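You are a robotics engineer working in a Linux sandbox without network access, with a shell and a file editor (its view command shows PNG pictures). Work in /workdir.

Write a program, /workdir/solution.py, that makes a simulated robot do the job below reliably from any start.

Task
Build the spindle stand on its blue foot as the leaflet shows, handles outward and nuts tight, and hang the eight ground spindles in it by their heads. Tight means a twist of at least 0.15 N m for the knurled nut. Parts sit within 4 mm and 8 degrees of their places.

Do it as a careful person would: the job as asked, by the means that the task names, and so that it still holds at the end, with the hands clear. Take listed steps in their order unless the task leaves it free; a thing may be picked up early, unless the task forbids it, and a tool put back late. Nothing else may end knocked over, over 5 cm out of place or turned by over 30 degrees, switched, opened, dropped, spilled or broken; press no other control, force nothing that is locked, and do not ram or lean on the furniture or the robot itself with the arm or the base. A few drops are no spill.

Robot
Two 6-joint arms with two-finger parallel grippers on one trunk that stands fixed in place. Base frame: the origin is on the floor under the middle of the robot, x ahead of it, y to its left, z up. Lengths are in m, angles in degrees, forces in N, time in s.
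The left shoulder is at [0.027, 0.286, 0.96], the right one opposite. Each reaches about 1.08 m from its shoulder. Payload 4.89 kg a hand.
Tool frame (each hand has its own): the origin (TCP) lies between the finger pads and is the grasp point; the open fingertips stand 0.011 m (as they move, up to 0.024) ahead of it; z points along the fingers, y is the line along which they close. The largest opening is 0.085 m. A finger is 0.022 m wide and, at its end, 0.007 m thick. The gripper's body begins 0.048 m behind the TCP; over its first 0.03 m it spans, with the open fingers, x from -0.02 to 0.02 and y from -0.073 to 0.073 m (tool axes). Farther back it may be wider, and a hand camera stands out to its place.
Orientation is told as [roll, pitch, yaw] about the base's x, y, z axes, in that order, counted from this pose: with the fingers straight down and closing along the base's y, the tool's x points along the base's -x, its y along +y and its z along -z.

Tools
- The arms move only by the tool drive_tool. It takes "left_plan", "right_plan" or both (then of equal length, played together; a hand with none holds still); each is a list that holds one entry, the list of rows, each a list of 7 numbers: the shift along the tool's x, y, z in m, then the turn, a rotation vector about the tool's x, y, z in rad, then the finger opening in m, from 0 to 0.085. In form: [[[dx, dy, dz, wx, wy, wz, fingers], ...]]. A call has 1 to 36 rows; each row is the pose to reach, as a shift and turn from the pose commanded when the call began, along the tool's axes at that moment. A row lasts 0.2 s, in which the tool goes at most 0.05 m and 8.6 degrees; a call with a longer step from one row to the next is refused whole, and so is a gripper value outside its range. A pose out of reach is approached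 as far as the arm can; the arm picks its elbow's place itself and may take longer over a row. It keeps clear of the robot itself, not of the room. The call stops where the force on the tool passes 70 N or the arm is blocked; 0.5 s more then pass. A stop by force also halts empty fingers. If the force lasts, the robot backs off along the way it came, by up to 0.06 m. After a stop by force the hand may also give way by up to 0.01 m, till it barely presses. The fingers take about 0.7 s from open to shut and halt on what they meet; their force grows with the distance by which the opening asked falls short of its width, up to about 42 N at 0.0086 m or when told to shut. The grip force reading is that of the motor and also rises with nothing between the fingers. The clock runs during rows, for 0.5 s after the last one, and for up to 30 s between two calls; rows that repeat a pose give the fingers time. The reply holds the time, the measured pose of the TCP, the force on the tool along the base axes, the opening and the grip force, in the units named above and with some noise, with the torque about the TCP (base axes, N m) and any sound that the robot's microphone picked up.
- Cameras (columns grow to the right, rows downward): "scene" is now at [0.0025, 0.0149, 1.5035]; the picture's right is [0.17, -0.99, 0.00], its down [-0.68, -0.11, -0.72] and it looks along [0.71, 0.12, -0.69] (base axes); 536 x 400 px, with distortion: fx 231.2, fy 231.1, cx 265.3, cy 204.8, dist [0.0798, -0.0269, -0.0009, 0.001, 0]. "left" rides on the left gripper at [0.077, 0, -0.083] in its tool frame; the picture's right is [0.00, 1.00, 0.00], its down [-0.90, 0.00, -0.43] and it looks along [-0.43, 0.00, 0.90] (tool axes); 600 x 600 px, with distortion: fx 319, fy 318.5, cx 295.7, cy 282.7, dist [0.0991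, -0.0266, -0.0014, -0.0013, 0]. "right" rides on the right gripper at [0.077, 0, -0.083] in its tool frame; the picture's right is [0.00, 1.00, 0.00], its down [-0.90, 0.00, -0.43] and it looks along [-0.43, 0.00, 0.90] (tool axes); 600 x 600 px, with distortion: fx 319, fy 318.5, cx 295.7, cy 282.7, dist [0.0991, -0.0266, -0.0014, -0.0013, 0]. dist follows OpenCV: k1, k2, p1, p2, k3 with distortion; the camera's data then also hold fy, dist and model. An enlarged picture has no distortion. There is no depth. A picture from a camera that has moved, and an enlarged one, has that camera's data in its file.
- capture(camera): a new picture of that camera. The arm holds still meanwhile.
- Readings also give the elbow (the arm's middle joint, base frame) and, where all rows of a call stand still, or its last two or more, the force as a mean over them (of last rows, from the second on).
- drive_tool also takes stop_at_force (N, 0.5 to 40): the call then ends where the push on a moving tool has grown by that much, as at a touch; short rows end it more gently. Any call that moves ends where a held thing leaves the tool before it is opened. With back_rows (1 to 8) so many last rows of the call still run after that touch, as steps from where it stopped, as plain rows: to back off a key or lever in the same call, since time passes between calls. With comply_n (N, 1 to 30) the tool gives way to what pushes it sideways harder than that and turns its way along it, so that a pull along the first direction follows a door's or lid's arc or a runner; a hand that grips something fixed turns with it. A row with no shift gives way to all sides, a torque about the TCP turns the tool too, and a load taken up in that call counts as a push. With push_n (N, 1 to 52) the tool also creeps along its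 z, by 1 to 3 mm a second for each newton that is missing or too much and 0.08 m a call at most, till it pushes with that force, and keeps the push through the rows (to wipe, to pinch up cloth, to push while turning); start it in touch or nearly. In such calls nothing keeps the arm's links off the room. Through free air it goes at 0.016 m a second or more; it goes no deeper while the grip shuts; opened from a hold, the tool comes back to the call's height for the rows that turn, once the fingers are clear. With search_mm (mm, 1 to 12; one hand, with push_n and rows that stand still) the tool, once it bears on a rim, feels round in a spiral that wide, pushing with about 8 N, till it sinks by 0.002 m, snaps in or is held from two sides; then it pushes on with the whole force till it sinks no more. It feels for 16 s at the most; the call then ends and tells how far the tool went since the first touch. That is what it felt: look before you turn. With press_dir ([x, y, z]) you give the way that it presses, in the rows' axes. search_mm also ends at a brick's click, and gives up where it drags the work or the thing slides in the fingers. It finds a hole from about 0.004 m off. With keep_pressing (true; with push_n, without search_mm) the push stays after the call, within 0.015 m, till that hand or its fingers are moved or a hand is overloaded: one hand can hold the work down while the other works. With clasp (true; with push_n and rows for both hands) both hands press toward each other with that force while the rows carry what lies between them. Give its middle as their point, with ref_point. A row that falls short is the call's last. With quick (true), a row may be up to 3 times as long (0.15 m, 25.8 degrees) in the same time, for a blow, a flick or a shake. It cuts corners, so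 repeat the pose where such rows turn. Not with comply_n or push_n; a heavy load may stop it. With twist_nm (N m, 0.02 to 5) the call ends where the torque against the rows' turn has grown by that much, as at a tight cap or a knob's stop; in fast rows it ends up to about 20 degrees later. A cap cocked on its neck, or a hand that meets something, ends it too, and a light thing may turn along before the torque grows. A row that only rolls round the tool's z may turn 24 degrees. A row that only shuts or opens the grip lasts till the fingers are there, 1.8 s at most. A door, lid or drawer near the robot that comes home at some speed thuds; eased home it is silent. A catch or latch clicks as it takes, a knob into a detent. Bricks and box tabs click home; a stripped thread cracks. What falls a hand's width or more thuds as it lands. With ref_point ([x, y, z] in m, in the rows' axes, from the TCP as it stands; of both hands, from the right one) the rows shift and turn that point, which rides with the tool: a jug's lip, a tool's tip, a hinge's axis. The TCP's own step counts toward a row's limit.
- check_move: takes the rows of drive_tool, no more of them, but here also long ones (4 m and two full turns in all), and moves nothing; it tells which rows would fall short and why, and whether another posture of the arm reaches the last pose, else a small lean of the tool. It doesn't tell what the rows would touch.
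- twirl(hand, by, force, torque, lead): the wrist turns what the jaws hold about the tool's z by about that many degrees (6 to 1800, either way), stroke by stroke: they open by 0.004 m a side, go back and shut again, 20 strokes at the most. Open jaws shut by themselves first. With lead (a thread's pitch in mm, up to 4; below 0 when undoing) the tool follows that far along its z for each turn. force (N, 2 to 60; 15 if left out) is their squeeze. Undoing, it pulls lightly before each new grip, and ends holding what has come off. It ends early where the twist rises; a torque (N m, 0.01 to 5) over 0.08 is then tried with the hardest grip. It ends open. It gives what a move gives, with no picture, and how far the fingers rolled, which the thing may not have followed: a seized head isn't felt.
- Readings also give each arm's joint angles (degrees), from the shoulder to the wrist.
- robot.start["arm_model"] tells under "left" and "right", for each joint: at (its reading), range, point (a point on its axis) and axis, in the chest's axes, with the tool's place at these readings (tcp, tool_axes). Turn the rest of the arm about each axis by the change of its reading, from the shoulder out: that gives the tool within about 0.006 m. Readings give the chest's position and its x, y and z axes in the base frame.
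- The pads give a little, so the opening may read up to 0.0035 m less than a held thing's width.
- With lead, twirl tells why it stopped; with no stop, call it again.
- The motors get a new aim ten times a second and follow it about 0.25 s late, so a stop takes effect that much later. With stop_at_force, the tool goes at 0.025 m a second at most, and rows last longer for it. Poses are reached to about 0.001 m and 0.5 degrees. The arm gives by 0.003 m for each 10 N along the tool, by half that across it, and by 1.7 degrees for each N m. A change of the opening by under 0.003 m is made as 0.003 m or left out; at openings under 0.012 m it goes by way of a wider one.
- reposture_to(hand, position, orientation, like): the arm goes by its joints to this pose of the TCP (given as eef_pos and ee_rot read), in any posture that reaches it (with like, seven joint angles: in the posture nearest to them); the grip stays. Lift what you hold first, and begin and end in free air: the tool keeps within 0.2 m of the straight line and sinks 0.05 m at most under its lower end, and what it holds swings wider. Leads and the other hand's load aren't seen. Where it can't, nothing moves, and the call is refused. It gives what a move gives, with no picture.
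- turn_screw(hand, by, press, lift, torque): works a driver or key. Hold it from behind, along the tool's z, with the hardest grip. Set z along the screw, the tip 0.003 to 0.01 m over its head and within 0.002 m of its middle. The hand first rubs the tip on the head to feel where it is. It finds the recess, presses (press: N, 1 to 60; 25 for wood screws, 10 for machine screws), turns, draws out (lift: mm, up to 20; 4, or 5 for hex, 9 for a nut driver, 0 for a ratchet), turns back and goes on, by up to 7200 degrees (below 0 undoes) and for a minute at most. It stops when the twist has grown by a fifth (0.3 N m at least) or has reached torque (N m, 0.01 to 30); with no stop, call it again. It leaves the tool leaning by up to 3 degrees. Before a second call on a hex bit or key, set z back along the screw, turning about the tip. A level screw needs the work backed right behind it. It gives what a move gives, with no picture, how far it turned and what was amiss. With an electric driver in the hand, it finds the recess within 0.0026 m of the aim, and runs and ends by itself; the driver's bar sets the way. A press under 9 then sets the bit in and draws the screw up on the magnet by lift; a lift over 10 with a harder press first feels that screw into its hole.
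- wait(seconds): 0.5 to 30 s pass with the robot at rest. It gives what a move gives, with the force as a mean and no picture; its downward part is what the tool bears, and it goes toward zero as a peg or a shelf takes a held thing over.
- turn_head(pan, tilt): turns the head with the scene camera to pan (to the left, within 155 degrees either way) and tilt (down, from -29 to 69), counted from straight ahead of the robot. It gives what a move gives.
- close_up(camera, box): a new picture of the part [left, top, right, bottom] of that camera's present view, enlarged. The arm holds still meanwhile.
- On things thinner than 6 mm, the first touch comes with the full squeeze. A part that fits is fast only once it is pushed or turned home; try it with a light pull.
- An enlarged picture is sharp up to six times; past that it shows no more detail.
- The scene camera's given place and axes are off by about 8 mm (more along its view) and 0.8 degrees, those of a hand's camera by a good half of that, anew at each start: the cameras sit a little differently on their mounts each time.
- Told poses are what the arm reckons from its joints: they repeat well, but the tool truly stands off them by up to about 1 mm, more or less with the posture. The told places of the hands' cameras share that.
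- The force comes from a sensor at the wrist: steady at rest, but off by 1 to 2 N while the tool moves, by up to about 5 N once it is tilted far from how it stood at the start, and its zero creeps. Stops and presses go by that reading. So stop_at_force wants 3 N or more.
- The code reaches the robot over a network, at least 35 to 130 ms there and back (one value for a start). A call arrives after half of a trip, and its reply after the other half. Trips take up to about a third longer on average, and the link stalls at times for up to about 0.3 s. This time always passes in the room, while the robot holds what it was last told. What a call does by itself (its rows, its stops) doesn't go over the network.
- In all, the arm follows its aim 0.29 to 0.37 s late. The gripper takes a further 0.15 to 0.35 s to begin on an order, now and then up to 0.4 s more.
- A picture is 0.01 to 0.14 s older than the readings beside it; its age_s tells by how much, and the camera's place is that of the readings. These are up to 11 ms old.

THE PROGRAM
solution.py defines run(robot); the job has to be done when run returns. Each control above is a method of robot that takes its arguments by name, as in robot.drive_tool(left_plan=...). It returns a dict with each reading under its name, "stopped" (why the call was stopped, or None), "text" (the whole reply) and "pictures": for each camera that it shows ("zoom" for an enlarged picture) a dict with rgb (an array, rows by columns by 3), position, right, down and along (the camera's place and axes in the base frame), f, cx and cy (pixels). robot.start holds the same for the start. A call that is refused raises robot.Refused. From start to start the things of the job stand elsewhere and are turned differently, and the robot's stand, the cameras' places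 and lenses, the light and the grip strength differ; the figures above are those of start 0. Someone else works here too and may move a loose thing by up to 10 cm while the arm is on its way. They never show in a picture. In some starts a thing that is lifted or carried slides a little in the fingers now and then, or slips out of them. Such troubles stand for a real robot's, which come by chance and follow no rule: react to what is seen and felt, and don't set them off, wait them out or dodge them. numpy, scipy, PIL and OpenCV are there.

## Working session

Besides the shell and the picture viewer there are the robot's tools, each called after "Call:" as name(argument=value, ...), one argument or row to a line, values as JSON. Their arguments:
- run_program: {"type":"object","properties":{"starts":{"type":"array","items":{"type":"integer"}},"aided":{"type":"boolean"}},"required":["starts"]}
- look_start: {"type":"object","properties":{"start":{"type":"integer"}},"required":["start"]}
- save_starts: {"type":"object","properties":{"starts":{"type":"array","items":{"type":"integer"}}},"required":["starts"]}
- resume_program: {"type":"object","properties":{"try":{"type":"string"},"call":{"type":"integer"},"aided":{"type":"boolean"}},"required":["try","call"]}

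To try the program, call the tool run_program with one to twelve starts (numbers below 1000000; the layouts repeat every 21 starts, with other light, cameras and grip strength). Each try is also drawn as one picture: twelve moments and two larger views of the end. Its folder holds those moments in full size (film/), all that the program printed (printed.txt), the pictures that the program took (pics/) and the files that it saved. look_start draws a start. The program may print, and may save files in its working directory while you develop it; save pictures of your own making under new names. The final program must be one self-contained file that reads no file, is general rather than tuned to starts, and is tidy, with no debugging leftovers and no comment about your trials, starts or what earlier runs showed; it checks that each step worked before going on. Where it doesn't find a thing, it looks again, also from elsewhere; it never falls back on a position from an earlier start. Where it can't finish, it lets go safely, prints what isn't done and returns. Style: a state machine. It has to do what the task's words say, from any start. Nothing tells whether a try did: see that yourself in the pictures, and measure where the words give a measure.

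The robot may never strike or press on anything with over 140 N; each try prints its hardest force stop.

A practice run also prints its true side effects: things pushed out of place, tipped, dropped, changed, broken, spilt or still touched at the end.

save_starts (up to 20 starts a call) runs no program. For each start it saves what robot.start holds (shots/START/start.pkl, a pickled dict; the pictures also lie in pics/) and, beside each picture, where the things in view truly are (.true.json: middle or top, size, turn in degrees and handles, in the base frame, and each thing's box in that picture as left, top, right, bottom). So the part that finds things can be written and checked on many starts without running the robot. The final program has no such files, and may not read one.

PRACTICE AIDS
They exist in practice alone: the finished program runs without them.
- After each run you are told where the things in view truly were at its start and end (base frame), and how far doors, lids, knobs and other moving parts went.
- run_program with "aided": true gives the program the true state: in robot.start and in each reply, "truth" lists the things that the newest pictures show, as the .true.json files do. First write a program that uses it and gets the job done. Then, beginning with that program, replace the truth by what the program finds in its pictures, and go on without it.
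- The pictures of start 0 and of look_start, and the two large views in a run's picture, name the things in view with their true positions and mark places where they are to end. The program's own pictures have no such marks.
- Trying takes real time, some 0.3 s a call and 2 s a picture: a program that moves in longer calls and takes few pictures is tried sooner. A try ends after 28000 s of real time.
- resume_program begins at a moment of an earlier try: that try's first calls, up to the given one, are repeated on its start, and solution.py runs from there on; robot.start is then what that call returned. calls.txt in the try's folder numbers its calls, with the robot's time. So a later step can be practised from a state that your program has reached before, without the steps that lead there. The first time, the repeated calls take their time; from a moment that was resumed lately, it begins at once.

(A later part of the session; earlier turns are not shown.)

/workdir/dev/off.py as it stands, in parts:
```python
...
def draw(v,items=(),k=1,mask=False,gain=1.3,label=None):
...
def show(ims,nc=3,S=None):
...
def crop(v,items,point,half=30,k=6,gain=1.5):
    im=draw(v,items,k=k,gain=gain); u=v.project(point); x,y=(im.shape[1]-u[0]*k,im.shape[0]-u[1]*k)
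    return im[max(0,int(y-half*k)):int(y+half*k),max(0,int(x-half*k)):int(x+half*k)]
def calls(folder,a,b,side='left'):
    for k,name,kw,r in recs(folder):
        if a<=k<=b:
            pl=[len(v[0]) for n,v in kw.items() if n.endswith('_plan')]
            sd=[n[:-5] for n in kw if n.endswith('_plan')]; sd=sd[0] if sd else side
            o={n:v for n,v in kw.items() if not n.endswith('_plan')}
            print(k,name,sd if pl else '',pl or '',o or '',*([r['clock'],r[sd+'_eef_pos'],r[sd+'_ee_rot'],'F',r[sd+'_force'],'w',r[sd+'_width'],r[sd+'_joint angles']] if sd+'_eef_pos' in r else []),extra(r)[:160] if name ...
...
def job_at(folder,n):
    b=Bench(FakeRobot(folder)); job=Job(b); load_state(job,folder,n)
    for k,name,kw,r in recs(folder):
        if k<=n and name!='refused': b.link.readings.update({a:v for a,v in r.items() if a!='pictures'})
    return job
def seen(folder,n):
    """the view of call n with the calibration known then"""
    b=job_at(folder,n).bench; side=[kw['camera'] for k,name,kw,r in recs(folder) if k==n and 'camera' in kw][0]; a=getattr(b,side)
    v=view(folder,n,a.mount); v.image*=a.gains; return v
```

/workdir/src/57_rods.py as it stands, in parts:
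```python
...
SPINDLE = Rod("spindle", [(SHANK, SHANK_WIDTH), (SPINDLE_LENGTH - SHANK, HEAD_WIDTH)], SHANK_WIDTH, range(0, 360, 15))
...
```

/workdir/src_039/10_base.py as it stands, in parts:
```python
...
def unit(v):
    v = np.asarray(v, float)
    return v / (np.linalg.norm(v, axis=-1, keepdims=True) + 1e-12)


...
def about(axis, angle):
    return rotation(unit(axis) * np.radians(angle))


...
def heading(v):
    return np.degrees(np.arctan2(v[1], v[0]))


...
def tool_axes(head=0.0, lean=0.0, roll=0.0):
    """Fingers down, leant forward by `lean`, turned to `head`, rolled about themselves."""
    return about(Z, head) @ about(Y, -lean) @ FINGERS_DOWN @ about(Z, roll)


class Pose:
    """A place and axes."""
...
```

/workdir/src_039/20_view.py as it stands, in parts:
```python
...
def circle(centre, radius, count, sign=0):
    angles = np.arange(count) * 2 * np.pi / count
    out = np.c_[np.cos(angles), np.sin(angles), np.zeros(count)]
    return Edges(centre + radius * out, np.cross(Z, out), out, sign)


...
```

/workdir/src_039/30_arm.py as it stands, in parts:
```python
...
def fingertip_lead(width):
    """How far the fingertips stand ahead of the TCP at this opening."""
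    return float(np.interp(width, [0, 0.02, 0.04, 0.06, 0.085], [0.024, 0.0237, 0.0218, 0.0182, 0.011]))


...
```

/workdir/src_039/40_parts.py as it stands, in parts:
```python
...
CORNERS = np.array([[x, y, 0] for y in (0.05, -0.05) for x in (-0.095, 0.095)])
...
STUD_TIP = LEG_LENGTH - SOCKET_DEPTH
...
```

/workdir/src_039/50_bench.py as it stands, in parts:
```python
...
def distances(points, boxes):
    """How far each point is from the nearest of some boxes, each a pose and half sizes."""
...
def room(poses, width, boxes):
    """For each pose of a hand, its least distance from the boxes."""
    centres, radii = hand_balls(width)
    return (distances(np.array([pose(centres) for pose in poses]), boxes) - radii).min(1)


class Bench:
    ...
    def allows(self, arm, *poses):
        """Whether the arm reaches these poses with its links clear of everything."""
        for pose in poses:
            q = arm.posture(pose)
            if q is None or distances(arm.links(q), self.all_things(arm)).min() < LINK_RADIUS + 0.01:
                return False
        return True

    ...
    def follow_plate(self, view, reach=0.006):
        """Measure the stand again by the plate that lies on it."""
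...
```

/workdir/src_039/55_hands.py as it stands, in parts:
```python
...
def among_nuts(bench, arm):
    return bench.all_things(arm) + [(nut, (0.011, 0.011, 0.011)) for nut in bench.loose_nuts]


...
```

```bash
cd /workdir && cat src/68_nuts.py
```

```text
# ---------------------------------------------------------------- step 5: the nuts

# A nut's frame lies in the middle of its knurl, z pointing away from the collar.
KNURL_RADIUS, KNURL_HALF, COLLAR_RADIUS, COLLAR_END = 0.011, 0.0055, 0.0078, 0.0105
NUT_RIMS = np.array([(KNURL_HALF, 0.0103), (KNURL_HALF - 0.0006, KNURL_RADIUS), (0.0006 - KNURL_HALF, KNURL_RADIUS),
                     (0.0005 - COLLAR_END, COLLAR_RADIUS), (-COLLAR_END, 0.0073)])
NUT_WIDTH, NUT_PLAY = 2 * KNURL_RADIUS, 0.008
NUT_OPENING = NUT_WIDTH + NUT_PLAY
NUT_UNDER_TOOL = fingertip_lead(NUT_WIDTH) - KNURL_HALF + 0.0005
SNUG, TIGHT, FIRM = 0.1, 0.17, 0.26
STEEP = -0.7

# Ways to grip a nut: how far the fingertips go past its middle, and how far they stand aside from it.
FULL_GRIPS = list(product((0.001, 0.0035, 0.006), (0, -0.004, 0.004)))
SLIGHT_GRIPS = list(product((-0.003, 0.0, 0.003), (0, -0.004, 0.004, -0.008, 0.008)))


def nut_shape(eye):
    """The rims of a nut that show from the eye, and the sides of its knurl."""
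    def arc(z, radius, count, least):
        rim = circle(z * Z, radius, count)
        return rim[rim.across @ unit(level(eye)) > least]

    parts = [rod_outline(eye, KNURL_RADIUS, -KNURL_HALF, KNURL_HALF, 3)]
    steep = abs(unit(eye)[2])
    if steep < 0.2:
        parts += [arc(KNURL_HALF, 0.0106, 32, 0), arc(-KNURL_HALF, 0.0106, 32, 0), arc(-COLLAR_END, 0.0075, 24, 0.3)]
    elif eye[2] > 0:
        parts += [arc(KNURL_HALF, 0.0106, 32, -2), arc(KNURL_HALF, 0.0037, 24, -2), arc(-0.005, KNURL_RADIUS, 32, 0.2)]
    else:
        parts += [arc(-COLLAR_END, 0.0075, 24, -2), arc(-COLLAR_END, 0.0037, 24, -2),
                  arc(-KNURL_HALF, 0.0106, 32, -0.6), arc(0.005, KNURL_RADIUS, 32, 0.2)]
    return joined(parts)


def nut_reach(axes, normals):
    """How far a nut stands out from its middle along each normal, for each direction of its axis."""
    along = (axes @ normals.T)[..., None]
    return (along * NUT_RIMS[:, 0] + np.sqrt(np.maximum(1 - along ** 2, 0)) * NUT_RIMS[:, 1]).max(-1)


def brass_outline(view, near, radius):
    """The planes through the camera that touch the brass thing near a place, or None."""
    scale, middle = view.pixels_per_metre(near), view.project(near)
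    rows, columns = np.indices(view.clear.shape)
    away = np.hypot(columns - middle[0], rows - middle[1])
    mask = is_brass(view.smooth(0.0002 * scale)) & (away < radius * scale) & (view.clear > 0)
    size = max(int(0.0012 * scale), 2)
    mask = cv2.morphologyEx(mask.astype(np.uint8), cv2.MORPH_OPEN, np.ones((size | 1,) * 2, np.uint8))
    labels = cv2.connectedComponents(mask)[1]
    counts = np.bincount(labels[(away < 0.012 * scale) & (labels > 0)], minlength=1)
    return touching_planes(view, labels == counts.argmax()) if counts.max() > (0.008 * scale) ** 2 else None


def nut_guesses(views, near):
    """Some unlike poses of a nut whose outline fits the brass in the pictures, the best first."""
    axes = all_directions(2000)
    for radius in (0.024, 0.016):
        outlines = [planes for planes in (brass_outline(view, near, radius) for view in views) if planes is not None]
        if len(outlines) < 2:
            return []
        planes = np.vstack(outlines)
        middles, misfits = fit_between(planes, nut_reach(axes, planes[:, :3]), 0.0004)
        near = middles[misfits.argmin()]
    guesses = []
    for _ in range(6):
        best = misfits.argmin()
        guesses.append((Pose(middles[best], rotation(swing(Z, axes[best]))), misfits[best]))
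        misfits[axes @ axes[best] > 0.88] = np.inf
    return guesses


def face_marks(view, nut):
    """The share of the nut's face that is not plain in a picture, as it should be."""
    eye = nut.inverse()(view.pose.p)
    if abs(unit(eye)[2]) < 0.35:
        return 0.0
    z, radii = (KNURL_HALF, np.arange(0.0048, 0.0097, 0.0004)) if eye[2] > 0 else (-COLLAR_END, (0.0048, 0.0055, 0.0062))
    pixels = view.project(nut(np.array([circle(z * Z, radius, 24).points for radius in radii])))
    brightness = np.log(sample(view.smooth(1), pixels).mean(-1) + 8)
    return float((np.ptp(brightness, axis=0) > 0.2).mean())


def fit_nut(views, near):
    """The pose of the nut near a place, and how well the pictures bear it out."""
    best = (None, 0.0)
    for guess, misfit in nut_guesses(views, near):
        nut = refine(views, nut_shape, guess, leeway(0.001, 0.001, 0.001, 6, 6), (0.0012, 0.0007))
        marks = np.mean([face_marks(view, nut) for view in views])
        score = agreement(views, nut_shape, nut, 0.0004) - 500 * misfit - 0.3 * marks
        note("    nut guess", guess.R[:, 2], round(misfit * 1e3, 2), "->", nut.R[:, 2], round(marks, 2), round(score, 2))
        if score > best[1]:
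            best = (nut, score)
    return best


def for_nuts(bench, view):
    """The picture, with the plate's yellow made grey and the nuts on their studs left out."""
    red, blue, _ = tints(view.smooth(1))
    plate = view.covered(bench.stand(box_corners(0.12, 0.076, PLATE_TOP - 0.012, PLATE_TOP + 0.005))) & (red - blue < 1.08)
    view.image[plate] = view.image[plate].mean(-1, keepdims=True)
    for corner in bench.nuts_on:
        view.hide(nut_seat(bench.stand, corner)(box_corners(0.015, 0.015, -0.013, 0.012)))
    return view


def brass_spots(bench, view, centre, half):
    """The places on the bench or on the plate at which a picture shows a nut-sized patch of brass."""
    plan = Plan(at_height(centre, bench.top + 0.018), half, 0.002)
    brass = (plan.votes([for_nuts(bench, view)], is_brass) > 0).astype(np.float32)
    filled, spots = cv2.GaussianBlur(brass, (0, 0), 3), []
    off_table = np.abs(plan.points[..., 0] - bench.rack.p[0] - 0.02) > 0.2
    filled[off_table | (cv2.dilate(cv2.blur(brass, (25, 25)), np.ones((15, 15))) > 0.6)] = 0
    while filled.max() > 0.4 and len(spots) < 8:
        low = plan.points.reshape(-1, 3)[filled.argmax()]
        high = view.at_height(view.project(low), bench.stand.p[2] + HANDLE_TOP)
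        spots.append(high if (np.abs(bench.stand.inverse()(high))[:2] < [0.11, 0.064]).all() else low)
        filled[np.linalg.norm(plan.points - low, axis=-1) < 0.019] = 0
    return spots


def survey_nuts(bench):
    """Look for the loose nuts: on and round the rack and the stand, then farther off."""
    missing = len(CORNERS) - len(bench.nuts_on)
    bench.loose_nuts = []
    searches = ((bench.right, bench.rack([-0.06, 0, 0]), FROM_THE_FRONT),
                (bench.left, bench.stand([0, -0.03, 0]), FROM_THE_FRONT + FROM_LOW_DOWN),
                (bench.right, bench.rack([0.08, -0.05, 0]), FROM_ALL_ROUND),
                (bench.left, bench.stand([-0.05, 0.08, 0]), FROM_ALL_ROUND))
    for count, (arm, target, sides) in enumerate(searches):
        for view in bench.views(bench.call_up(arm), target, 0.33, sides):
            if arm is bench.right:
                bench.follow_rack(view)
            for spot in brass_spots(bench, view, target, 0.3):
                if all(norm(level(spot - nut.p)) > 0.018 for nut in bench.loose_nuts + bench.false_nuts):
                    bench.loose_nuts.append(Pose(spot))
            note("nuts", [nut.p for nut in bench.loose_nuts])
            if len(bench.loose_nuts) >= missing:
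                return
        if bench.loose_nuts and count > 0:
            return
    bench.false_nuts = []
    raise Setback("no nut was found")


def measure_nut(bench, arm, near):
    """The pose of the nut near a place, from enlarged pictures taken from several sides; or None."""
    views, nut, score = [], None, 0.0
    for lean, turn in ((30, 45), (0, 0), (30, -45), (15, 90), (15, -90), (45, 0), (45, 25), (45, -25)):
        if bench.vantage(arm, near, 0.17, lean, turn) is None:
            continue
        bench.visit(bench.call_up(arm), near, 0.17, lean=lean, turn=turn)
        views.append(for_nuts(bench, arm.look_at([near], 50)))
        nut, score = fit_nut(views, near)
        if len(views) > 2 and (score > 0.5 or all(brass_outline(view, near, 0.024) is None for view in views)):
            break
    note("nut", *((nut.p, nut.R[:, 2], nut.tilt, score) if nut else ("none",)))
    return nut.shifted((bench.top - arm.top) * Z) if score > 0.35 else None


def standing_flat(bench, nut):
    """The nut's pose made true if it stands upright on a level place, else None."""
    height = nut.p[2] - COLLAR_END - bench.top
    support = min((0.0, TRAY_FLOOR, BOARD_HEIGHT, BOARD_HEIGHT + BLOCK_HEIGHT, FOOT_HEIGHT + PLATE_TOP),
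                  key=lambda level: abs(level - height))
    if nut.tilt < 8 and abs(support - height) < 0.003:
        return Pose(at_height(nut.p, bench.top + support + COLLAR_END))
    return None


def screwing_grasp(bench, nut):
    """The left hand's grasp from straight above on an upright nut, or None if there is no room or reach."""
    arm, place = bench.left, nut.p + NUT_UNDER_TOOL * Z
    turns = np.arange(-90, 91, 15)
    grasps = [Pose(place, tool_axes(arm.bearing(place) + turn)) for turn in turns]
    gaps = room(grasps, NUT_OPENING, among_nuts(bench, arm)) * [not arm.failed_at(grasp) for grasp in grasps]
    best = (np.minimum(gaps, 0.005) - 1e-5 * np.abs(turns)).argmax()
    return grasps[best] if gaps[best] > 0.002 and bench.allows(arm, grasps[best], grasps[best].shifted(0.06 * Z)) else None


def nut_grasps(bench, arm, nut, grips):
    """The grasps on a nut for which there is room, each as a pose, the width gripped and a cost."""
    axis = nut.R[:, 2]
    first = unit(np.cross(axis, Z)) if 5 < nut.tilt < 175 else unit(np.cross(axis, X))
    ways = [(about(axis, spin) @ first, nut.p, NUT_WIDTH) for spin in range(0, 360, 15)]
    ways += [(side * axis, nut([0, 0, (KNURL_HALF - COLLAR_END) / 2]), KNURL_HALF + COLLAR_END) for side in (-1, 1)]
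    grasps, things = [], among_nuts(bench, arm)
    for across, middle, width in ways:
        poses, costs = [], []
        for lean, (bite, aside) in product(range(-60, 61, 10), grips):
            ahead = about(across, lean) @ unit(across[2] * across - Z)
            if abs(across[2]) < 0.6 and ahead[2] < -0.45:
                insecure = bite < 0.002 and width == NUT_WIDTH and abs(ahead @ axis) < 0.7
                axes = np.column_stack([np.cross(across, ahead), across, ahead])
                poses.append(Pose(middle + axes @ [aside, 0, bite - fingertip_lead(width)], axes))
                costs.append((1 + ahead[2]) + 20 * (ahead[2] > STEEP) + 10 * insecure + 40 * (0.006 - bite) + 20 * abs(aside))
        if poses:
            gaps = room(poses, width + NUT_PLAY, things)
            grasps += [(pose, width, cost + cramp(gap)) for pose, cost, gap in zip(poses, costs, gaps)
                       if gap > 0.0008 and not arm.failed_at(pose)]
    return grasps


def landing_cost(before, after):
    """How bad it is to let a nut go at a tilt, given the tilt at which it lay; None where it may fall any way."""
    if after < 26:
        return (after / 22) ** 2
    if 80 < after < 108:
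        return (3 if before > 115 else 8) + ((after - 92) / 14) ** 2
    return 12 if after > 160 else None


def set_down_pose(bench, arm, held, width, lean):
    """Where the hand, at a lean, can set its nut down on the rack for the left hand to take; or None."""
    axis = tool_axes(0, lean, 180) @ held.R[:, 2]
    low = nut_reach(axis[None], -Z[None])[0, 0]
    rack, things = Pose(at_height(bench.rack.p, arm.top + BOARD_HEIGHT), bench.rack.R), among_nuts(bench, arm)
    spots = [rack([x, y, 0]) for y in (0.06, 0.112, 0.0, -0.06) for x in (-0.046, -0.078)]
    if axis[2] > 0.8:
        spots += [rack([0, y, BLOCK_HEIGHT]) for y in (0.06, 0.0, -0.06)]
    choices = []
    for spot in spots:
        upright = Pose(at_height(spot, spot[2] - arm.top + bench.top + COLLAR_END))
        if any(norm(level(spot - nut.p)) < 0.036 for nut in bench.loose_nuts):
            continue
        if axis[2] > 0.8 and screwing_grasp(bench, upright) is None:
            continue
        axes = [tool_axes(rack.yaw + head, lean, 180) for head in range(0, 360, 15)]
        poses = [Pose(spot + (low + 0.001) * Z - R @ held.p, R) for R in axes]
        gaps = room(poses, width + NUT_PLAY, things)
        choices += [(cramp(gap) + 0.01 * len(choices) / 24, pose) for gap, pose in zip(gaps, poses) if gap > 0.001]
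    for _, pose in sorted(choices, key=lambda choice: choice[0]):
        if bench.allows(arm, pose, pose.shifted(0.05 * Z)):
            return pose
    return None


def can_fetch(bench, arm, grasp, opening):
    """Whether the arm can close in on a grasp along the fingers, and rise from it."""
    way = [grasp.shifted(-0.015 * grasp.R[:, 2]), grasp.shifted(-0.03 * grasp.R[:, 2]), grasp.shifted(0.05 * Z)]
    return room(way, opening, bench.tall_things()).min() > 0.002 and bench.allows(arm, grasp, *way[1:])


def plan_turning(bench, arm, nut, grips):
    """The grasp, the width gripped and the setting down that bring a nut nearest to standing upright; or None."""
    plans, leans = [], {lean: tool_axes(0, lean, 180)[2] for lean in range(-40, 81, 5)}
    for grasp, width, cost in nut_grasps(bench, arm, nut, grips):
        held = grasp.inverse() @ nut
        for lean, upward in leans.items():
            landing = landing_cost(nut.tilt, angle_between(upward, held.R[:, 2]))
            if landing is not None:
                plans.append((cost + landing + (lean / 70) ** 2, grasp, width, held, lean))
    reached, placed = {}, {}
    for cost, grasp, width, held, lean in sorted(plans, key=lambda plan: plan[0]):
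        if id(grasp) not in reached:
            reached[id(grasp)] = can_fetch(bench, arm, grasp, width + NUT_PLAY)
        kind = (lean, *np.round(np.r_[held.p * 1000, held.R[:, 2] * 10]))
        if reached[id(grasp)] and kind not in placed and len(placed) < 150:
            placed[kind] = set_down_pose(bench, arm, held, width, lean)
            if placed[kind] is not None:
                note("plan", arm.side, round(cost, 2), "pick", grasp.R[:, 2], width, held.p * 1e3, "place lean", lean, placed[kind].R[:, 2], bench.rack.inverse()((placed[kind] @ held).p), (placed[kind] @ held).tilt, len(placed))
                return grasp, width, placed[kind]
    return None


def turn_nut(bench, lying):
    """Take a nut and set it down nearer to upright, within the left hand's reach; returns where."""
    for grips, arm in product((FULL_GRIPS, SLIGHT_GRIPS), bench.arms_for(lying.p)):
        nut = lying.shifted((arm.top - bench.top) * Z)
        plan = plan_turning(bench, arm, nut, grips)
        if plan is not None:
            break
    else:
        raise Setback("there is no way to take hold of the nut")
    grasp, width, place = plan
    opening = width + NUT_PLAY
    bench.go(bench.call_up(arm), grasp.shifted(-0.03 * grasp.R[:, 2]), opening)
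    seen = sight(arm.look_at([nut.p], 50), nut_shape, nut, unit(nut.p - arm.pose(CAMERA)), "nut")
    take(arm, grasp.shifted(seen.p - nut.p), 0.03, width, slack=0.003)
    held = arm.pose.inverse() @ seen
    lift(arm, 0.04 * (Z if grasp.R[2, 2] < STEEP else -grasp.R[:, 2]), "nut")
    bench.go(arm, place.shifted(0.03 * Z))
    check_hold(arm, width, "nut")
    arm.settle(place.shifted(0.005 * Z), held.p, within=0.001)
    arm.shift(-0.009 * Z, step=0.002, stop_at_force=4)
    note("set down", (arm.pose.p - place.p) * 1e3, arm.force)
    spot = (arm.pose @ held).p
    arm.grip(opening + 0.002)
    arm.shift(0.035 * unit(Z - arm.pose.R[:, 2]), step=0.01)
    return spot


def fetch_nut(bench, nut):
    """Take an upright nut from above with the left hand; returns its pose in the hand."""
    arm, grasp = bench.left, screwing_grasp(bench, nut)
    bench.go(arm, grasp.shifted(0.03 * Z), NUT_OPENING)
    seen = sight(arm.look_at([nut.p], 50), nut_shape, nut, Z, "nut")
    take(arm, grasp.shifted(seen.p - nut.p), 0.03, NUT_WIDTH)
    held = arm.pose.inverse() @ Pose(seen.p, arm.pose.R @ FINGERS_DOWN)
    lift(arm, 0.03 * Z, "nut")
    return held


def nut_seat(stand, corner):
    """The pose of a nut that is screwed home."""
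    return stand @ Pose(CORNERS[corner] + (HANDLE_TOP + COLLAR_END) * Z)


def nut_on_stud(view, seat):
    """How high over its seat a picture shows a nut on the stud, or None."""
    fits = [follow([view], nut_shape, seat.shifted(height * Z), 0, 0, leeway(0.0005, 0.0005, 0.002))
            for height in np.arange(0, 0.0121, 0.003)]
    nut, share = max(fits, key=lambda fit: fit[1])
    face = sample(view.smooth(1), view.project(nut(circle(KNURL_HALF * Z, 0.0075, 24).points)))
    note("nut on stud", (nut.p - seat.p) * 1e3, share, is_brass(face).mean())
    return nut.p[2] - seat.p[2] if share > 0.55 and is_brass(face).mean() > 0.6 else None


def set_nut(bench, held, corner):
    """Bring the nut in the hand in over the plate's middle line, lower it onto a stud, and keep hold of it."""
    arm = bench.left

    def seat():
        return nut_seat(bench.stand, corner).p

    def hand_over(height):
        return Pose(seat() + height * Z, about(Z, arm.bearing(seat()))) @ held.inverse()

    stud = STUD_TIP - HANDLE_TOP
    inside = np.clip(bench.stand.inverse()(arm.pose.p)[0], -0.06, 0.06) * X
    bench.go(arm, hand_over(stud + 0.022).shifted(bench.stand.R @ (inside - CORNERS[corner])))
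    arm.move(hand_over(stud + 0.015), LOADED_SHIFT)
    for _ in range(4):
        check_hold(arm, NUT_WIDTH, "nut")
        bench.follow_plate(arm.look())
        nut = arm.pose @ held
        nut = refine([arm.look_at([nut.p], 50)], nut_shape, nut, leeway(0.001, 0.0005))
        note("nut in hand", (nut.p - (arm.pose @ held).p) * 1e3)
        held = arm.pose.inverse() @ nut
        arm.settle(hand_over(stud + 0.002), held.p, within=0.0003)
        arm.shift(-(stud + 0.002) * Z, step=0.003, stop_at_force=5)
        note("on stud", ((arm.pose @ held).p - seat()) * 1e3, arm.force)
        if ((arm.pose @ held).p - seat())[2] < stud - 0.005:
            return
        arm.move(hand_over(stud + 0.015), step=0.01)
    raise Setback("the nut would not go over the stud")


def regrip_nut(bench, corner):
    """Take hold of a nut that is on its stud already; returns how high over its seat it is."""
    arm, seat = bench.left, nut_seat(bench.stand, corner)
    grasp = Pose(seat.p + NUT_UNDER_TOOL * Z, tool_axes(arm.bearing(seat.p)))
    bench.go(arm, grasp.shifted(0.04 * Z), NUT_OPENING)
    bench.follow_plate(arm.look())
    moved = nut_seat(bench.stand, corner)
    height = nut_on_stud(arm.look_at([moved.p], 50), moved)
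    if height is None:
        raise Setback("there is no nut on the stud")
    take(arm, grasp.shifted(moved.p - seat.p + height * Z), 0.025, NUT_WIDTH)
    return height


def run_down(arm):
    """Twirl the nut in the hand down its stud until the twist rises, and rise from it."""
    for _ in range(3):
        stopped = arm.link.call("twirl", hand=arm.side, by=1800, force=25, torque=SNUG, lead=1)["stopped"]
        note("twirled", arm.link.readings["fingers rolled"], stopped)
        if stopped:
            break
    arm.opening = arm.width
    arm.shift(0.04 * Z)


def pull_tight(arm):
    """Twist the nut in the hand in slow strokes, firmly unless the fingers slip; returns whether it is tight."""
    start = arm.pose
    stroke = [start @ Pose(np.zeros(3), about(Z, 1.5 * (row + 1))) for row in range(MOST_ROWS)]
    for torque in (FIRM, FIRM, TIGHT, TIGHT, TIGHT):
        stopped = arm.play(stroke, twist_nm=torque)
        note("pulled", torque, bool(stopped), turn_between(start, arm.pose))
        if stopped and "torque grew" in stopped:
            return True
        arm.grip(NUT_OPENING)
        arm.move(start)
        arm.grip(0)
    return False


def tighten_nut(bench, corner):
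    """Screw a nut down its stud until it is tight."""
    arm = bench.left
    if not holds(arm, NUT_WIDTH):
        regrip_nut(bench, corner)
    for _ in range(3):
        run_down(arm)
        if regrip_nut(bench, corner) < 0.0025 and pull_tight(arm):
            arm.grip(NUT_OPENING)
            arm.shift(0.04 * Z)
            return
    raise Setback("the nut is not tight")
```

```bash
cd /workdir && grep -n "STUD_TIP\|HANDLE_TOP =" src/40_parts.py | head -3; grep -h "^#[0-9]* on stud" runs/039_start*/log.txt runs/030_start*/log.txt | sed 's/.*on stud \[//; s/\].*//' | awk '{printf "%.1f ", $3}'; echo; sed -n 186,212p runs/039_start139/log.txt | cut -c1-200; cat > /tmp/a.py <<'E'
exec(open('dev/off.py').read())
f='039_start143'
job=job_at(f,958); b=bench=job.bench
print=_b.print
mid,ax=([0.6606,-0.0187,0.7446],[0.9797,0.2002,0.0008])
along=unit(np.array(ax)); aside=unit(np.cross(Z,along))
pose=Pose(np.array(mid)-SPINDLE.length/2*along,np.column_stack([np.cross(aside,along),aside,along]))
arm=b.right
things, choices = among_nuts(bench, arm), []
walls = [(box, half) for box, half in things if box.p[2] + half[2] > pose(0.07 * Z)[2]]
for station, angle, length in product((0.015,), range(90, 271, 15), (0.04,0.055, 0.07)):
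    spots = pose(station * Z) + np.outer(np.arange(0, length, 0.005), about(Z, angle) @ X)
    gaps = distances(spots, walls)
    to_edge = min(spots[0, 0], pose(0.07 * Z)[0] - 0.04) - (bench.rack.p[0] - 0.125)
    on_bench = spots[0, 0] - spots[-1, 0] < max(to_edge, 0)
    out=[]
    for head in (0,180,90,270):
        way = [Pose(spot + (fingertip_lead(0) + 0.009) * Z, tool_axes(heading(pose.R[:, 2]) + head)) for spot in spots]
        r=[room(way,0,[t]).min() for t in things]
        out.append((round(min(r)*1e3,1),int(np.argmin(r)),bench.allows(arm,way[0],way[-1])))
    print(angle,length,on_bench,(gaps[[0,-1]]*1e3).round(1),round(gaps.min()*1e3,1),out)
E
python3 /tmp/a.py | sed 's/np.float64//g'
```

```text
14:STUD_TIP = LEG_LENGTH - SOCKET_DEPTH
4.8 4.9 4.7 4.7 4.7 4.9 4.9 4.9 5.0 5.0 4.9 5.1 4.9 4.8 4.6 4.8 5.0 4.8 4.9 4.8 5.2 4.9 5.0 4.8 4.8 5.2 5.0 5.0 11.1 11.0 11.1 11.0 11.1 11.1 1.9 5.0 5.7 5.0 5.1 5.0 5.0 4.9 5.0 4.9 4.9 4.9 4.8 4.9 5.2 5.0 4.8 4.8 5.0 4.5 5.1 4.8 4.8 4.7 5.1 4.8 5.4 5.0 4.5 4.7 4.9 4.9 4.9 4.8 4.8 4.9 4.9 4.8 4.8 4.9 5.1 4.8 5.0 4.8 5.2 4.9 8.8 4.9 4.8 4.8 5.2 4.9 4.9 4.9 4.9 4.6 5.2 4.9 4.9 4.7 5.0 5.1 5.4 4.6 4.7 4.7 4.9 
#371 nut in hand [ 0.0167 -0.1196 -0.0002]
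#373 on stud [ 0.2557  0.0011 11.0025] [1.  0.1 0.1]
#374 the nut would not go over the stud
SET_NUT: the nut would not go over the stud
== #374 RECOVER t=605 real=657 cpu=44
#380 stand by yellow 0.9026 [0.7613 0.2489 0.8775] -90.0537 0.8472
== #382 SET_NUT t=623 real=682 cpu=44
#386 stand by plate [-0.6874 -3.3642  0.    ] -0.0649 0.8854
#387 nut in hand [-0.0635 -0.4956 -0.0017]
#390 on stud [ 0.4196 -0.4664 11.1004] [ 1.1 -0.1  0.5]
#392 stand by plate [-0.1607 -0.1102  0.    ] -0.0066 0.9596
#393 nut in hand [-0.4026 -0.3468  0.0007]
#398 on stud [-0.0332 -0.2972 11.101 ] [ 1.2 -0.2  0.4]
#400 stand by plate [-0.0931  0.0348  0.    ] -0.0213 0.9394
#401 nut in hand [-0.0744 -0.2599  0.0005]
#406 on stud [0.8538 0.0609 1.899 ] [2.1 0.4 1.8]
== #406 TIGHTEN_NUT t=651 real=728 cpu=45
#407 twirled 1040.0 None
#408 twirled 900.0 None
#409 twirled 199.0 the twist at the wrist rose to the torque asked for
#412 stand by plate [ 1.0187 -0.4459  0.    ] 0.042 0.9909
#413 nut on stud [-0.2182  0.4224 -0.6404] 0.9211 1.0
#417 pulled 0.26 True 13.9017
== #419 FIND_NUTS t=833 real=1049 cpu=45
#424 rack by block [-0.08   -1.0731  0.    ] 0.0023 0.6667
#424 nuts [array([ 0.7255, -0.141 ,  0.7555]), array([ 0.6475, -0.209 ,  0.7555]), array([ 0.6335, -0.065 ,  0.7555])]
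== #424 MEASURE_NUT t=840 real=1055 cpu=46
90 0.04 True [19.9  8. ] 8.0 [((-15.2), 12, True), ((-15.2), 12, True), ((-15.2), 12, True), ((-15.2), 12, True)]
90 0.055 True [19.9  6.6] 6.6 [((-17.1), 12, True), ((-17.1), 12, True), ((-17.1), 12, True), ((-17.1), 12, True)]
90 0.07 True [19.9  4.7] 4.7 [((-18.0), 12, True), ((-18.0), 12, True), ((-18.0), 12, True), ((-18.0), 12, True)]
105 0.04 True [19.9 17.1] 14.5 [((-6.2), 9, True), ((-6.2), 9, True), ((-6.2), 9, True), ((-6.2), 9, True)]
105 0.055 True [19.9 19.6] 14.5 [((-6.2), 9, True), ((-6.2), 9, True), ((-6.2), 9, True), ((-6.2), 9, True)]
105 0.07 True [19.9 23. ] 14.5 [((-6.2), 9, True), ((-6.2), 9, True), ((-6.2), 9, True), ((-6.2), 9, True)]
120 0.04 True [19.9 25.8] 18.4 [((0.0), 8, True), ((0.0), 8, True), ((0.0), 8, True), ((0.0), 8, True)]
120 0.055 True [19.9 32.1] 18.4 [((0.0), 8, True), ((0.0), 8, True), ((0.0), 8, True), ((0.0), 8, True)]
120 0.07 True [19.9 40.5] 18.4 [((0.0), 8, True), ((0.0), 8, True), ((0.0), 8, True), ((0.0), 8, True)]
135 0.04 True [19.9 33.6] 19.9 [((0.0), 8, True), ((0.0), 8, True), ((0.0), 8, True), ((0.0), 8, True)]
135 0.055 True [19.9 43.1] 19.9 [((0.0), 8, True), ((0.0), 8, True), ((0.0), 8, True), ((0.0), 8, True)]
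135 0.07 True [19.9 55.9] 19.9 [((0.0), 8, True), ((0.0), 8, True), ((0.0), 8, True), ((0.0), 8, True)]
150 0.04 True [19.9 39.1] 19.9 [((0.0), 8, True), ((0.0), 8, True), ((0.0), 9, True), ((0.0), 9, True)]
150 0.055 True [19.9 47.3] 19.9 [((0.0), 8, True), ((0.0), 8, True), ((0.0), 9, True), ((0.0), 9, True)]
150 0.07 False [19.9 60.9] 19.9 [((0.0), 8, True), ((0.0), 8, True), ((0.0), 9, True), ((0.0), 9, True)]
165 0.04 True [19.9 30.9] 19.9 [((0.0), 9, True), ((0.0), 8, True), ((0.0), 13, True), ((0.0), 13, True)]
165 0.055 True [19.9 36.2] 19.9 [((0.0), 9, True), ((0.0), 8, True), ((0.0), 13, True), ((0.0), 13, True)]
165 0.07 False [19.9 49.1] 19.9 [((0.0), 9, True), ((0.0), 8, True), ((0.0), 13, True), ((0.0), 13, True)]
180 0.04 True [19.9 21.9] 19.9 [((0.0), 9, True), ((0.0), 9, True), ((0.0), 13, True), ((0.0), 13, True)]
180 0.055 True [19.9 24.5] 19.9 [((0.0), 9, True), ((0.0), 8, True), ((0.0), 13, True), ((0.0), 13, True)]
180 0.07 False [19.9 37.7] 19.9 [((0.0), 9, True), ((0.0), 8, True), ((0.0), 13, True), ((0.0), 13, True)]
195 0.04 True [19.9 12.8] 12.8 [((1.5), 13, True), ((0.0), 9, True), ((0.0), 13, True), ((0.0), 13, True)]
195 0.055 True [19.9 12.7] 11.2 [((1.5), 13, True), ((0.0), 9, True), ((0.0), 13, True), ((0.0), 13, True)]
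195 0.07 False [19.9 28.3] 11.2 [((1.5), 13, True), ((0.0), 9, True), ((0.0), 13, True), ((0.0), 13, True)]
210 0.04 True [19.9  4.1] 4.1 [((1.5), 13, True), ((0.0), 9, True), ((0.0), 13, True), ((0.0), 13, True)]
210 0.055 True [19.9  3.9] 0.0 [((1.5), 13, True), ((0.0), 9, True), ((0.0), 13, True), ((0.0), 13, True)]
210 0.07 False [19.9 21.8] 0.0 [((1.5), 13, True), ((0.0), 9, True), ((0.0), 13, True), ((0.0), 13, True)]
225 0.04 True [19.9  0. ] 0.0 [((1.5), 13, True), ((0.0), 9, True), ((0.0), 13, True), ((0.0), 13, True)]
225 0.055 True [19.9  0. ] 0.0 [((1.5), 13, True), ((0.0), 9, False), ((0.0), 13, True), ((0.0), 13, True)]
225 0.07 True [19.9 11.5] 0.0 [((1.5), 13, True), ((0.0), 9, False), ((0.0), 13, True), ((0.0), 13, True)]
240 0.04 True [19.9  0. ] 0.0 [((1.5), 13, True), ((0.0), 9, False), ((0.0), 13, True), ((0.0), 13, True)]
240 0.055 True [19.9  0. ] 0.0 [((1.5), 13, True), ((0.0), 9, False), ((0.0), 13, True), ((0.0), 13, True)]
240 0.07 True [19.9  0. ] 0.0 [((1.5), 13, True), ((0.0), 9, False), ((0.0), 13, True), ((0.0), 13, True)]
255 0.04 True [19.9  0. ] 0.0 [((1.5), 13, True), ((0.0), 9, False), ((0.0), 13, True), ((0.0), 13, True)]
255 0.055 True [19.9  0. ] 0.0 [((1.5), 13, True), ((0.0), 9, False), ((0.0), 13, True), ((0.0), 13, True)]
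255 0.07 True [19.9  0. ] 0.0 [((0.0), 38, True), ((0.0), 9, False), ((0.0), 13, True), ((0.0), 13, True)]
270 0.04 True [19.9  0. ] 0.0 [((1.5), 13, True), ((0.0), 9, False), ((0.0), 13, True), ((0.0), 13, True)]
270 0.055 True [19.9  0. ] 0.0 [((0.0), 38, True), ((0.0), 9, False), ((0.0), 13, True), ((0.0), 13, True)]
270 0.07 True [19.9  0. ] 0.0 [((0.0), 38, True), ((0.0), 9, False), ((0.0), 13, True), ((0.0), 13, True)]
```

```bash
cd /workdir && sed -n 60,267p src/30_arm.py | grep -v "^$" | sed -n 95,200p; cat > /tmp/a.py <<'E'
exec(open('dev/off.py').read())
f='039_start139'
ims=[]
for n in (349,357,370,386,400):
    v=seen(f,n); b=job_at(f,n).bench
    b.follow_plate(v)
    tip=b.stand(CORNERS[0]+STUD_TIP*Z)
    ims.append(crop(v,[circle(tip,0.0025,12).points],tip,half=25,k=10))
for n in (350,):
    ims.append(draw(seen(f,n)))
show(ims,nc=3,S=500)
calls(f,350,374)
E
python3 /tmp/a.py | cut -c1-200
```

```text
    def play(self, poses, checked=False, **options):
        """Play any number of poses, if so wished after the robot's own check; returns why they were stopped."""
        origin = self.pose
        while poses:
            turned = [turn_between(origin, pose) > 165 for pose in poses[:MOST_ROWS]]
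            count = turned.index(True) if any(turned) else len(turned)
            if checked:
                verdict = self.link.call("check_move", **self.plan(poses[:count], origin))["text"]
                if "fall short" in verdict:
                    raise Setback(verdict)
            stopped = self.drive(poses[:count], origin, **options)
            if stopped:
                return stopped
            origin, poses = poses[count - 1], poses[count:]
        return None
    def fly(self, poses):
        """Play poses through free air and come to rest; a stop is a setback."""
        stopped = self.play(poses + poses[-1:] * RESTING_ROWS, checked=len(poses) > 4)
        if stopped:
            raise Setback(f"the {self.side} arm was stopped: {stopped}")
        if norm(self.pose.p - poses[-1].p) > 0.012:
            raise Setback(f"the {self.side} arm fell short of its goal")
    def move(self, goal, step=ROW_SHIFT):
        """Go a short, straight way through free air."""
        start = self.pose
        turn = rotation_vector(goal.R @ start.R.T)
        count = int(max(1, np.ceil(norm(goal.p - start.p) / step), np.ceil(np.degrees(norm(turn)) / ROW_TURN)))
        self.fly([start.turned(turn * t).shifted((goal.p - start.p) * t) for t in np.arange(1, count + 1) / count])
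    def shift(self, shift, step=0.02, **options):
        """Shift the commanded pose; returns whether the call was stopped."""
        origin = self.pose
        count = int(np.clip(np.ceil(norm(shift) / step), 1, MOST_ROWS - 1))
        poses = [origin.shifted(np.asarray(shift) * k / count) for k in range(1, count + 1)]
        return bool(self.drive(poses + poses[-1:], origin, **options))
    def settle(self, goal, point=(0, 0, 0), within=0.0006, askew=0.6, along=Z, tries=4):
        """Bring a point that rides with the tool to where the goal puts it, closely across `along`."""
        for _ in range(tries):
            pose = self.pose
            error = goal(point) - pose(point)
            across = error - (error @ along) * along
            if turn_between(goal, pose) > askew or norm(error) > 0.002:
                self.move(goal, step=0.02)
            elif norm(across) > within:
                self.shift(0.7 * across)
            else:
                break
    def press(self, direction, push, rows=2, **options):
        """Press in place, in a direction of the base frame."""
        self.drive([self.pose] * rows, push_n=push, press_dir=[float(v) for v in self.pose.R.T @ direction], **options)
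    def feel(self, push, radius):
        """Press down and feel round for a hole."""
        self.press(-Z, push, search_mm=1000 * radius)
    def grip(self, opening):
        """Open or shut the fingers in place; returns the width that they come to."""
        self.opening, self.load = opening, NO_LOAD
        self.drive([self.pose])
        return self.width
    def view(self, picture):
        return View(picture, self.mount, self.gains, self.pose, self.width)
    def look(self):
        return self.view(self.link.call("capture", camera=self.side)["pictures"][self.side])
    def camera(self):
        """The geometry of the camera's present view, without taking a picture."""
        first = self.link.robot.start
        moved = self.pose @ told_pose(first, self.side).inverse()
        picture = dict(first["pictures"][self.side])
        picture.update({name: moved.R @ picture[name] for name in ("right", "down", "along")},
                       position=moved(picture["position"]))
        return self.view(picture)
    def look_at(self, points, margin=12):
        """An enlarged picture that shows these points."""
        camera = self.camera()
        pixels = camera.project(np.reshape(points, (-1, 3)))
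        low, high = pixels.min(0) - margin, pixels.max(0) + margin
        size = np.array(camera.image.shape[1::-1])
        side = float(np.clip((high - low).max(), 100, size.min()))
        corner = np.clip((low + high - side) / 2, 0, size - side)
        box = [int(v) for v in (*corner, *(corner + side))]
        return self.view(self.link.call("close_up", camera=self.side, box=box)["pictures"]["zoom"])
def viewpoint(target, distance, axes, slant=12):
    """The tool's pose from which its camera sees a target, `slant` off the fingers' direction."""
    return Pose(target - axes @ (distance * about(Y, -slant) @ Z + CAMERA), axes)
#0 stand by plate [-0.0421  0.0333  0.    ] 0.0288 0.9901
#0 stand by plate [-0.2081  0.1474  0.    ] 0.0154 0.89
#0 stand by plate [-0.1023  0.3589  0.    ] -0.0246 0.8969
#0 stand by plate [-0.6874 -3.3642  0.    ] -0.0649 0.8854
#0 stand by plate [-0.9363 -3.4339  0.    ] -0.0739 0.9394
350 close_up   {'camera': 'left', 'box': [254, 293, 354, 393]} 
351 drive_tool left [3]  581.1 [0.811, 0.3409, 0.9334] [0.1, -0.3, -5.9] F [1.2, -0.1, -0.7] w 0.0217 [-4.2, 39.0, 0.0, 68.2, 107.5, 90.1, -10.1] 
352 drive_tool left [2]  582.2 [0.811, 0.3409, 0.9335] [0.1, -0.3, -5.9] F [1.3, 0.2, -0.7] w 0.0217 [-4.2, 39.0, 0.0, 68.2, 107.4, 90.1, -10.1] 
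353 drive_tool left [2]  583.4 [0.811, 0.3409, 0.9335] [0.1, -0.3, -5.9] F [1.2, -0.1, -0.9] w 0.0217 [-4.2, 39.0, 0.0, 68.2, 107.4, 90.1, -10.1] 
354 drive_tool left [2]  584.5 [0.8107, 0.3417, 0.9334] [0.1, -0.3, -5.9] F [1.0, 0.0, -0.6] w 0.0217 [-4.3, 38.9, 0.0, 68.3, 107.5, 90.1, -10.1] 
355 drive_tool left [7] {'stop_at_force': 5} 586.1 [0.8108, 0.3416, 0.9287] [0.1, -0.3, -5.9] F [0.8, 0.3, 0.9] w 0.0217 [-4.3, 39.2, 0.0, 68.6, 108.0, 90.1, -10.1] stopped in row 5 (left hand): the f
356 drive_tool left [4]  587.7 [0.811, 0.3414, 0.9467] [-0.1, 0.2, -5.9] F [1.0, -0.2, -1.0] w 0.0217 [-4.3, 38.7, 0.0, 66.5, 105.0, 89.9, -10.1] 
357 capture   {'camera': 'left'} 
358 close_up   {'camera': 'left', 'box': [253, 293, 353, 393]} 
359 drive_tool left [3]  589.2 [0.8112, 0.3413, 0.9337] [0.1, -0.2, -6.3] F [1.0, 0.2, -0.6] w 0.0217 [-4.2, 39.0, 0.0, 68.0, 107.2, 90.1, -10.6] 
360 drive_tool left [2]  590.4 [0.8112, 0.3413, 0.9337] [0.1, -0.2, -6.3] F [1.1, 0.2, -0.7] w 0.0217 [-4.2, 39.0, 0.0, 68.0, 107.2, 90.1, -10.6] 
361 drive_tool left [2]  591.5 [0.8112, 0.3413, 0.9337] [0.1, -0.2, -6.3] F [0.7, 0.1, -0.9] w 0.0217 [-4.2, 39.0, 0.0, 68.0, 107.2, 90.1, -10.6] 
362 drive_tool left [2]  592.6 [0.8108, 0.3423, 0.9339] [0.1, -0.2, -6.3] F [0.8, -0.1, -1.0] w 0.0217 [-4.3, 39.0, 0.0, 68.1, 107.3, 90.1, -10.6] 
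363 drive_tool left [7] {'stop_at_force': 5} 594.2 [0.8108, 0.3423, 0.9286] [0.1, -0.2, -6.3] F [1.0, 0.1, 0.8] w 0.0217 [-4.3, 39.2, 0.0, 68.4, 107.8, 90.1, -10.6] stopped in row 5 (left hand): the f
364 drive_tool left [4]  595.8 [0.8113, 0.3414, 0.9464] [-0.1, 0.3, -5.8] F [1.5, -0.1, -1.5] w 0.0217 [-4.3, 38.8, 0.0, 66.3, 104.8, 89.9, -10.1] 
365 capture   {'camera': 'left'} 
366 close_up   {'camera': 'left', 'box': [252, 292, 352, 392]} 
367 drive_tool left [3]  597.4 [0.8108, 0.3422, 0.9338] [0.1, -0.2, -6.3] F [1.5, 0.0, -0.9] w 0.0217 [-4.3, 39.0, 0.0, 68.0, 107.2, 90.1, -10.6] 
368 drive_tool left [7] {'stop_at_force': 5} 599.0 [0.8111, 0.3423, 0.9287] [0.1, -0.1, -6.3] F [1.1, 0.2, 0.6] w 0.0217 [-4.3, 39.3, 0.0, 68.4, 107.8, 90.1, -10.6] stopped in row 5 (left hand): the f
369 drive_tool left [4]  600.5 [0.811, 0.3423, 0.946] [0.1, -0.1, -5.8] F [1.3, 0.2, -1.5] w 0.0217 [-4.3, 38.5, 0.0, 66.9, 105.6, 90.1, -10.1] 
370 capture   {'camera': 'left'} 
371 close_up   {'camera': 'left', 'box': [251, 293, 351, 393]} 
372 drive_tool left [3]  602.1 [0.8111, 0.3422, 0.9338] [-0.1, 0.3, -6.3] F [1.2, 0.2, -1.0] w 0.0217 [-4.3, 39.3, 0.0, 67.4, 106.4, 89.9, -10.7] 
373 drive_tool left [7] {'stop_at_force': 5} 603.7 [0.8115, 0.3422, 0.9286] [-0.1, 0.3, -6.3] F [1.0, 0.1, 0.1] w 0.0217 [-4.3, 39.5, 0.0, 67.8, 107.0, 89.9, -10.6] stopped in row 5 (left hand): the f
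374 drive_tool left [4]  605.2 [0.8104, 0.3419, 0.9464] [0.1, -0.1, -5.8] F [1.2, 0.0, -1.2] w 0.0217 [-4.3, 38.4, 0.0, 67.1, 105.7, 90.1, -10.1] 
```

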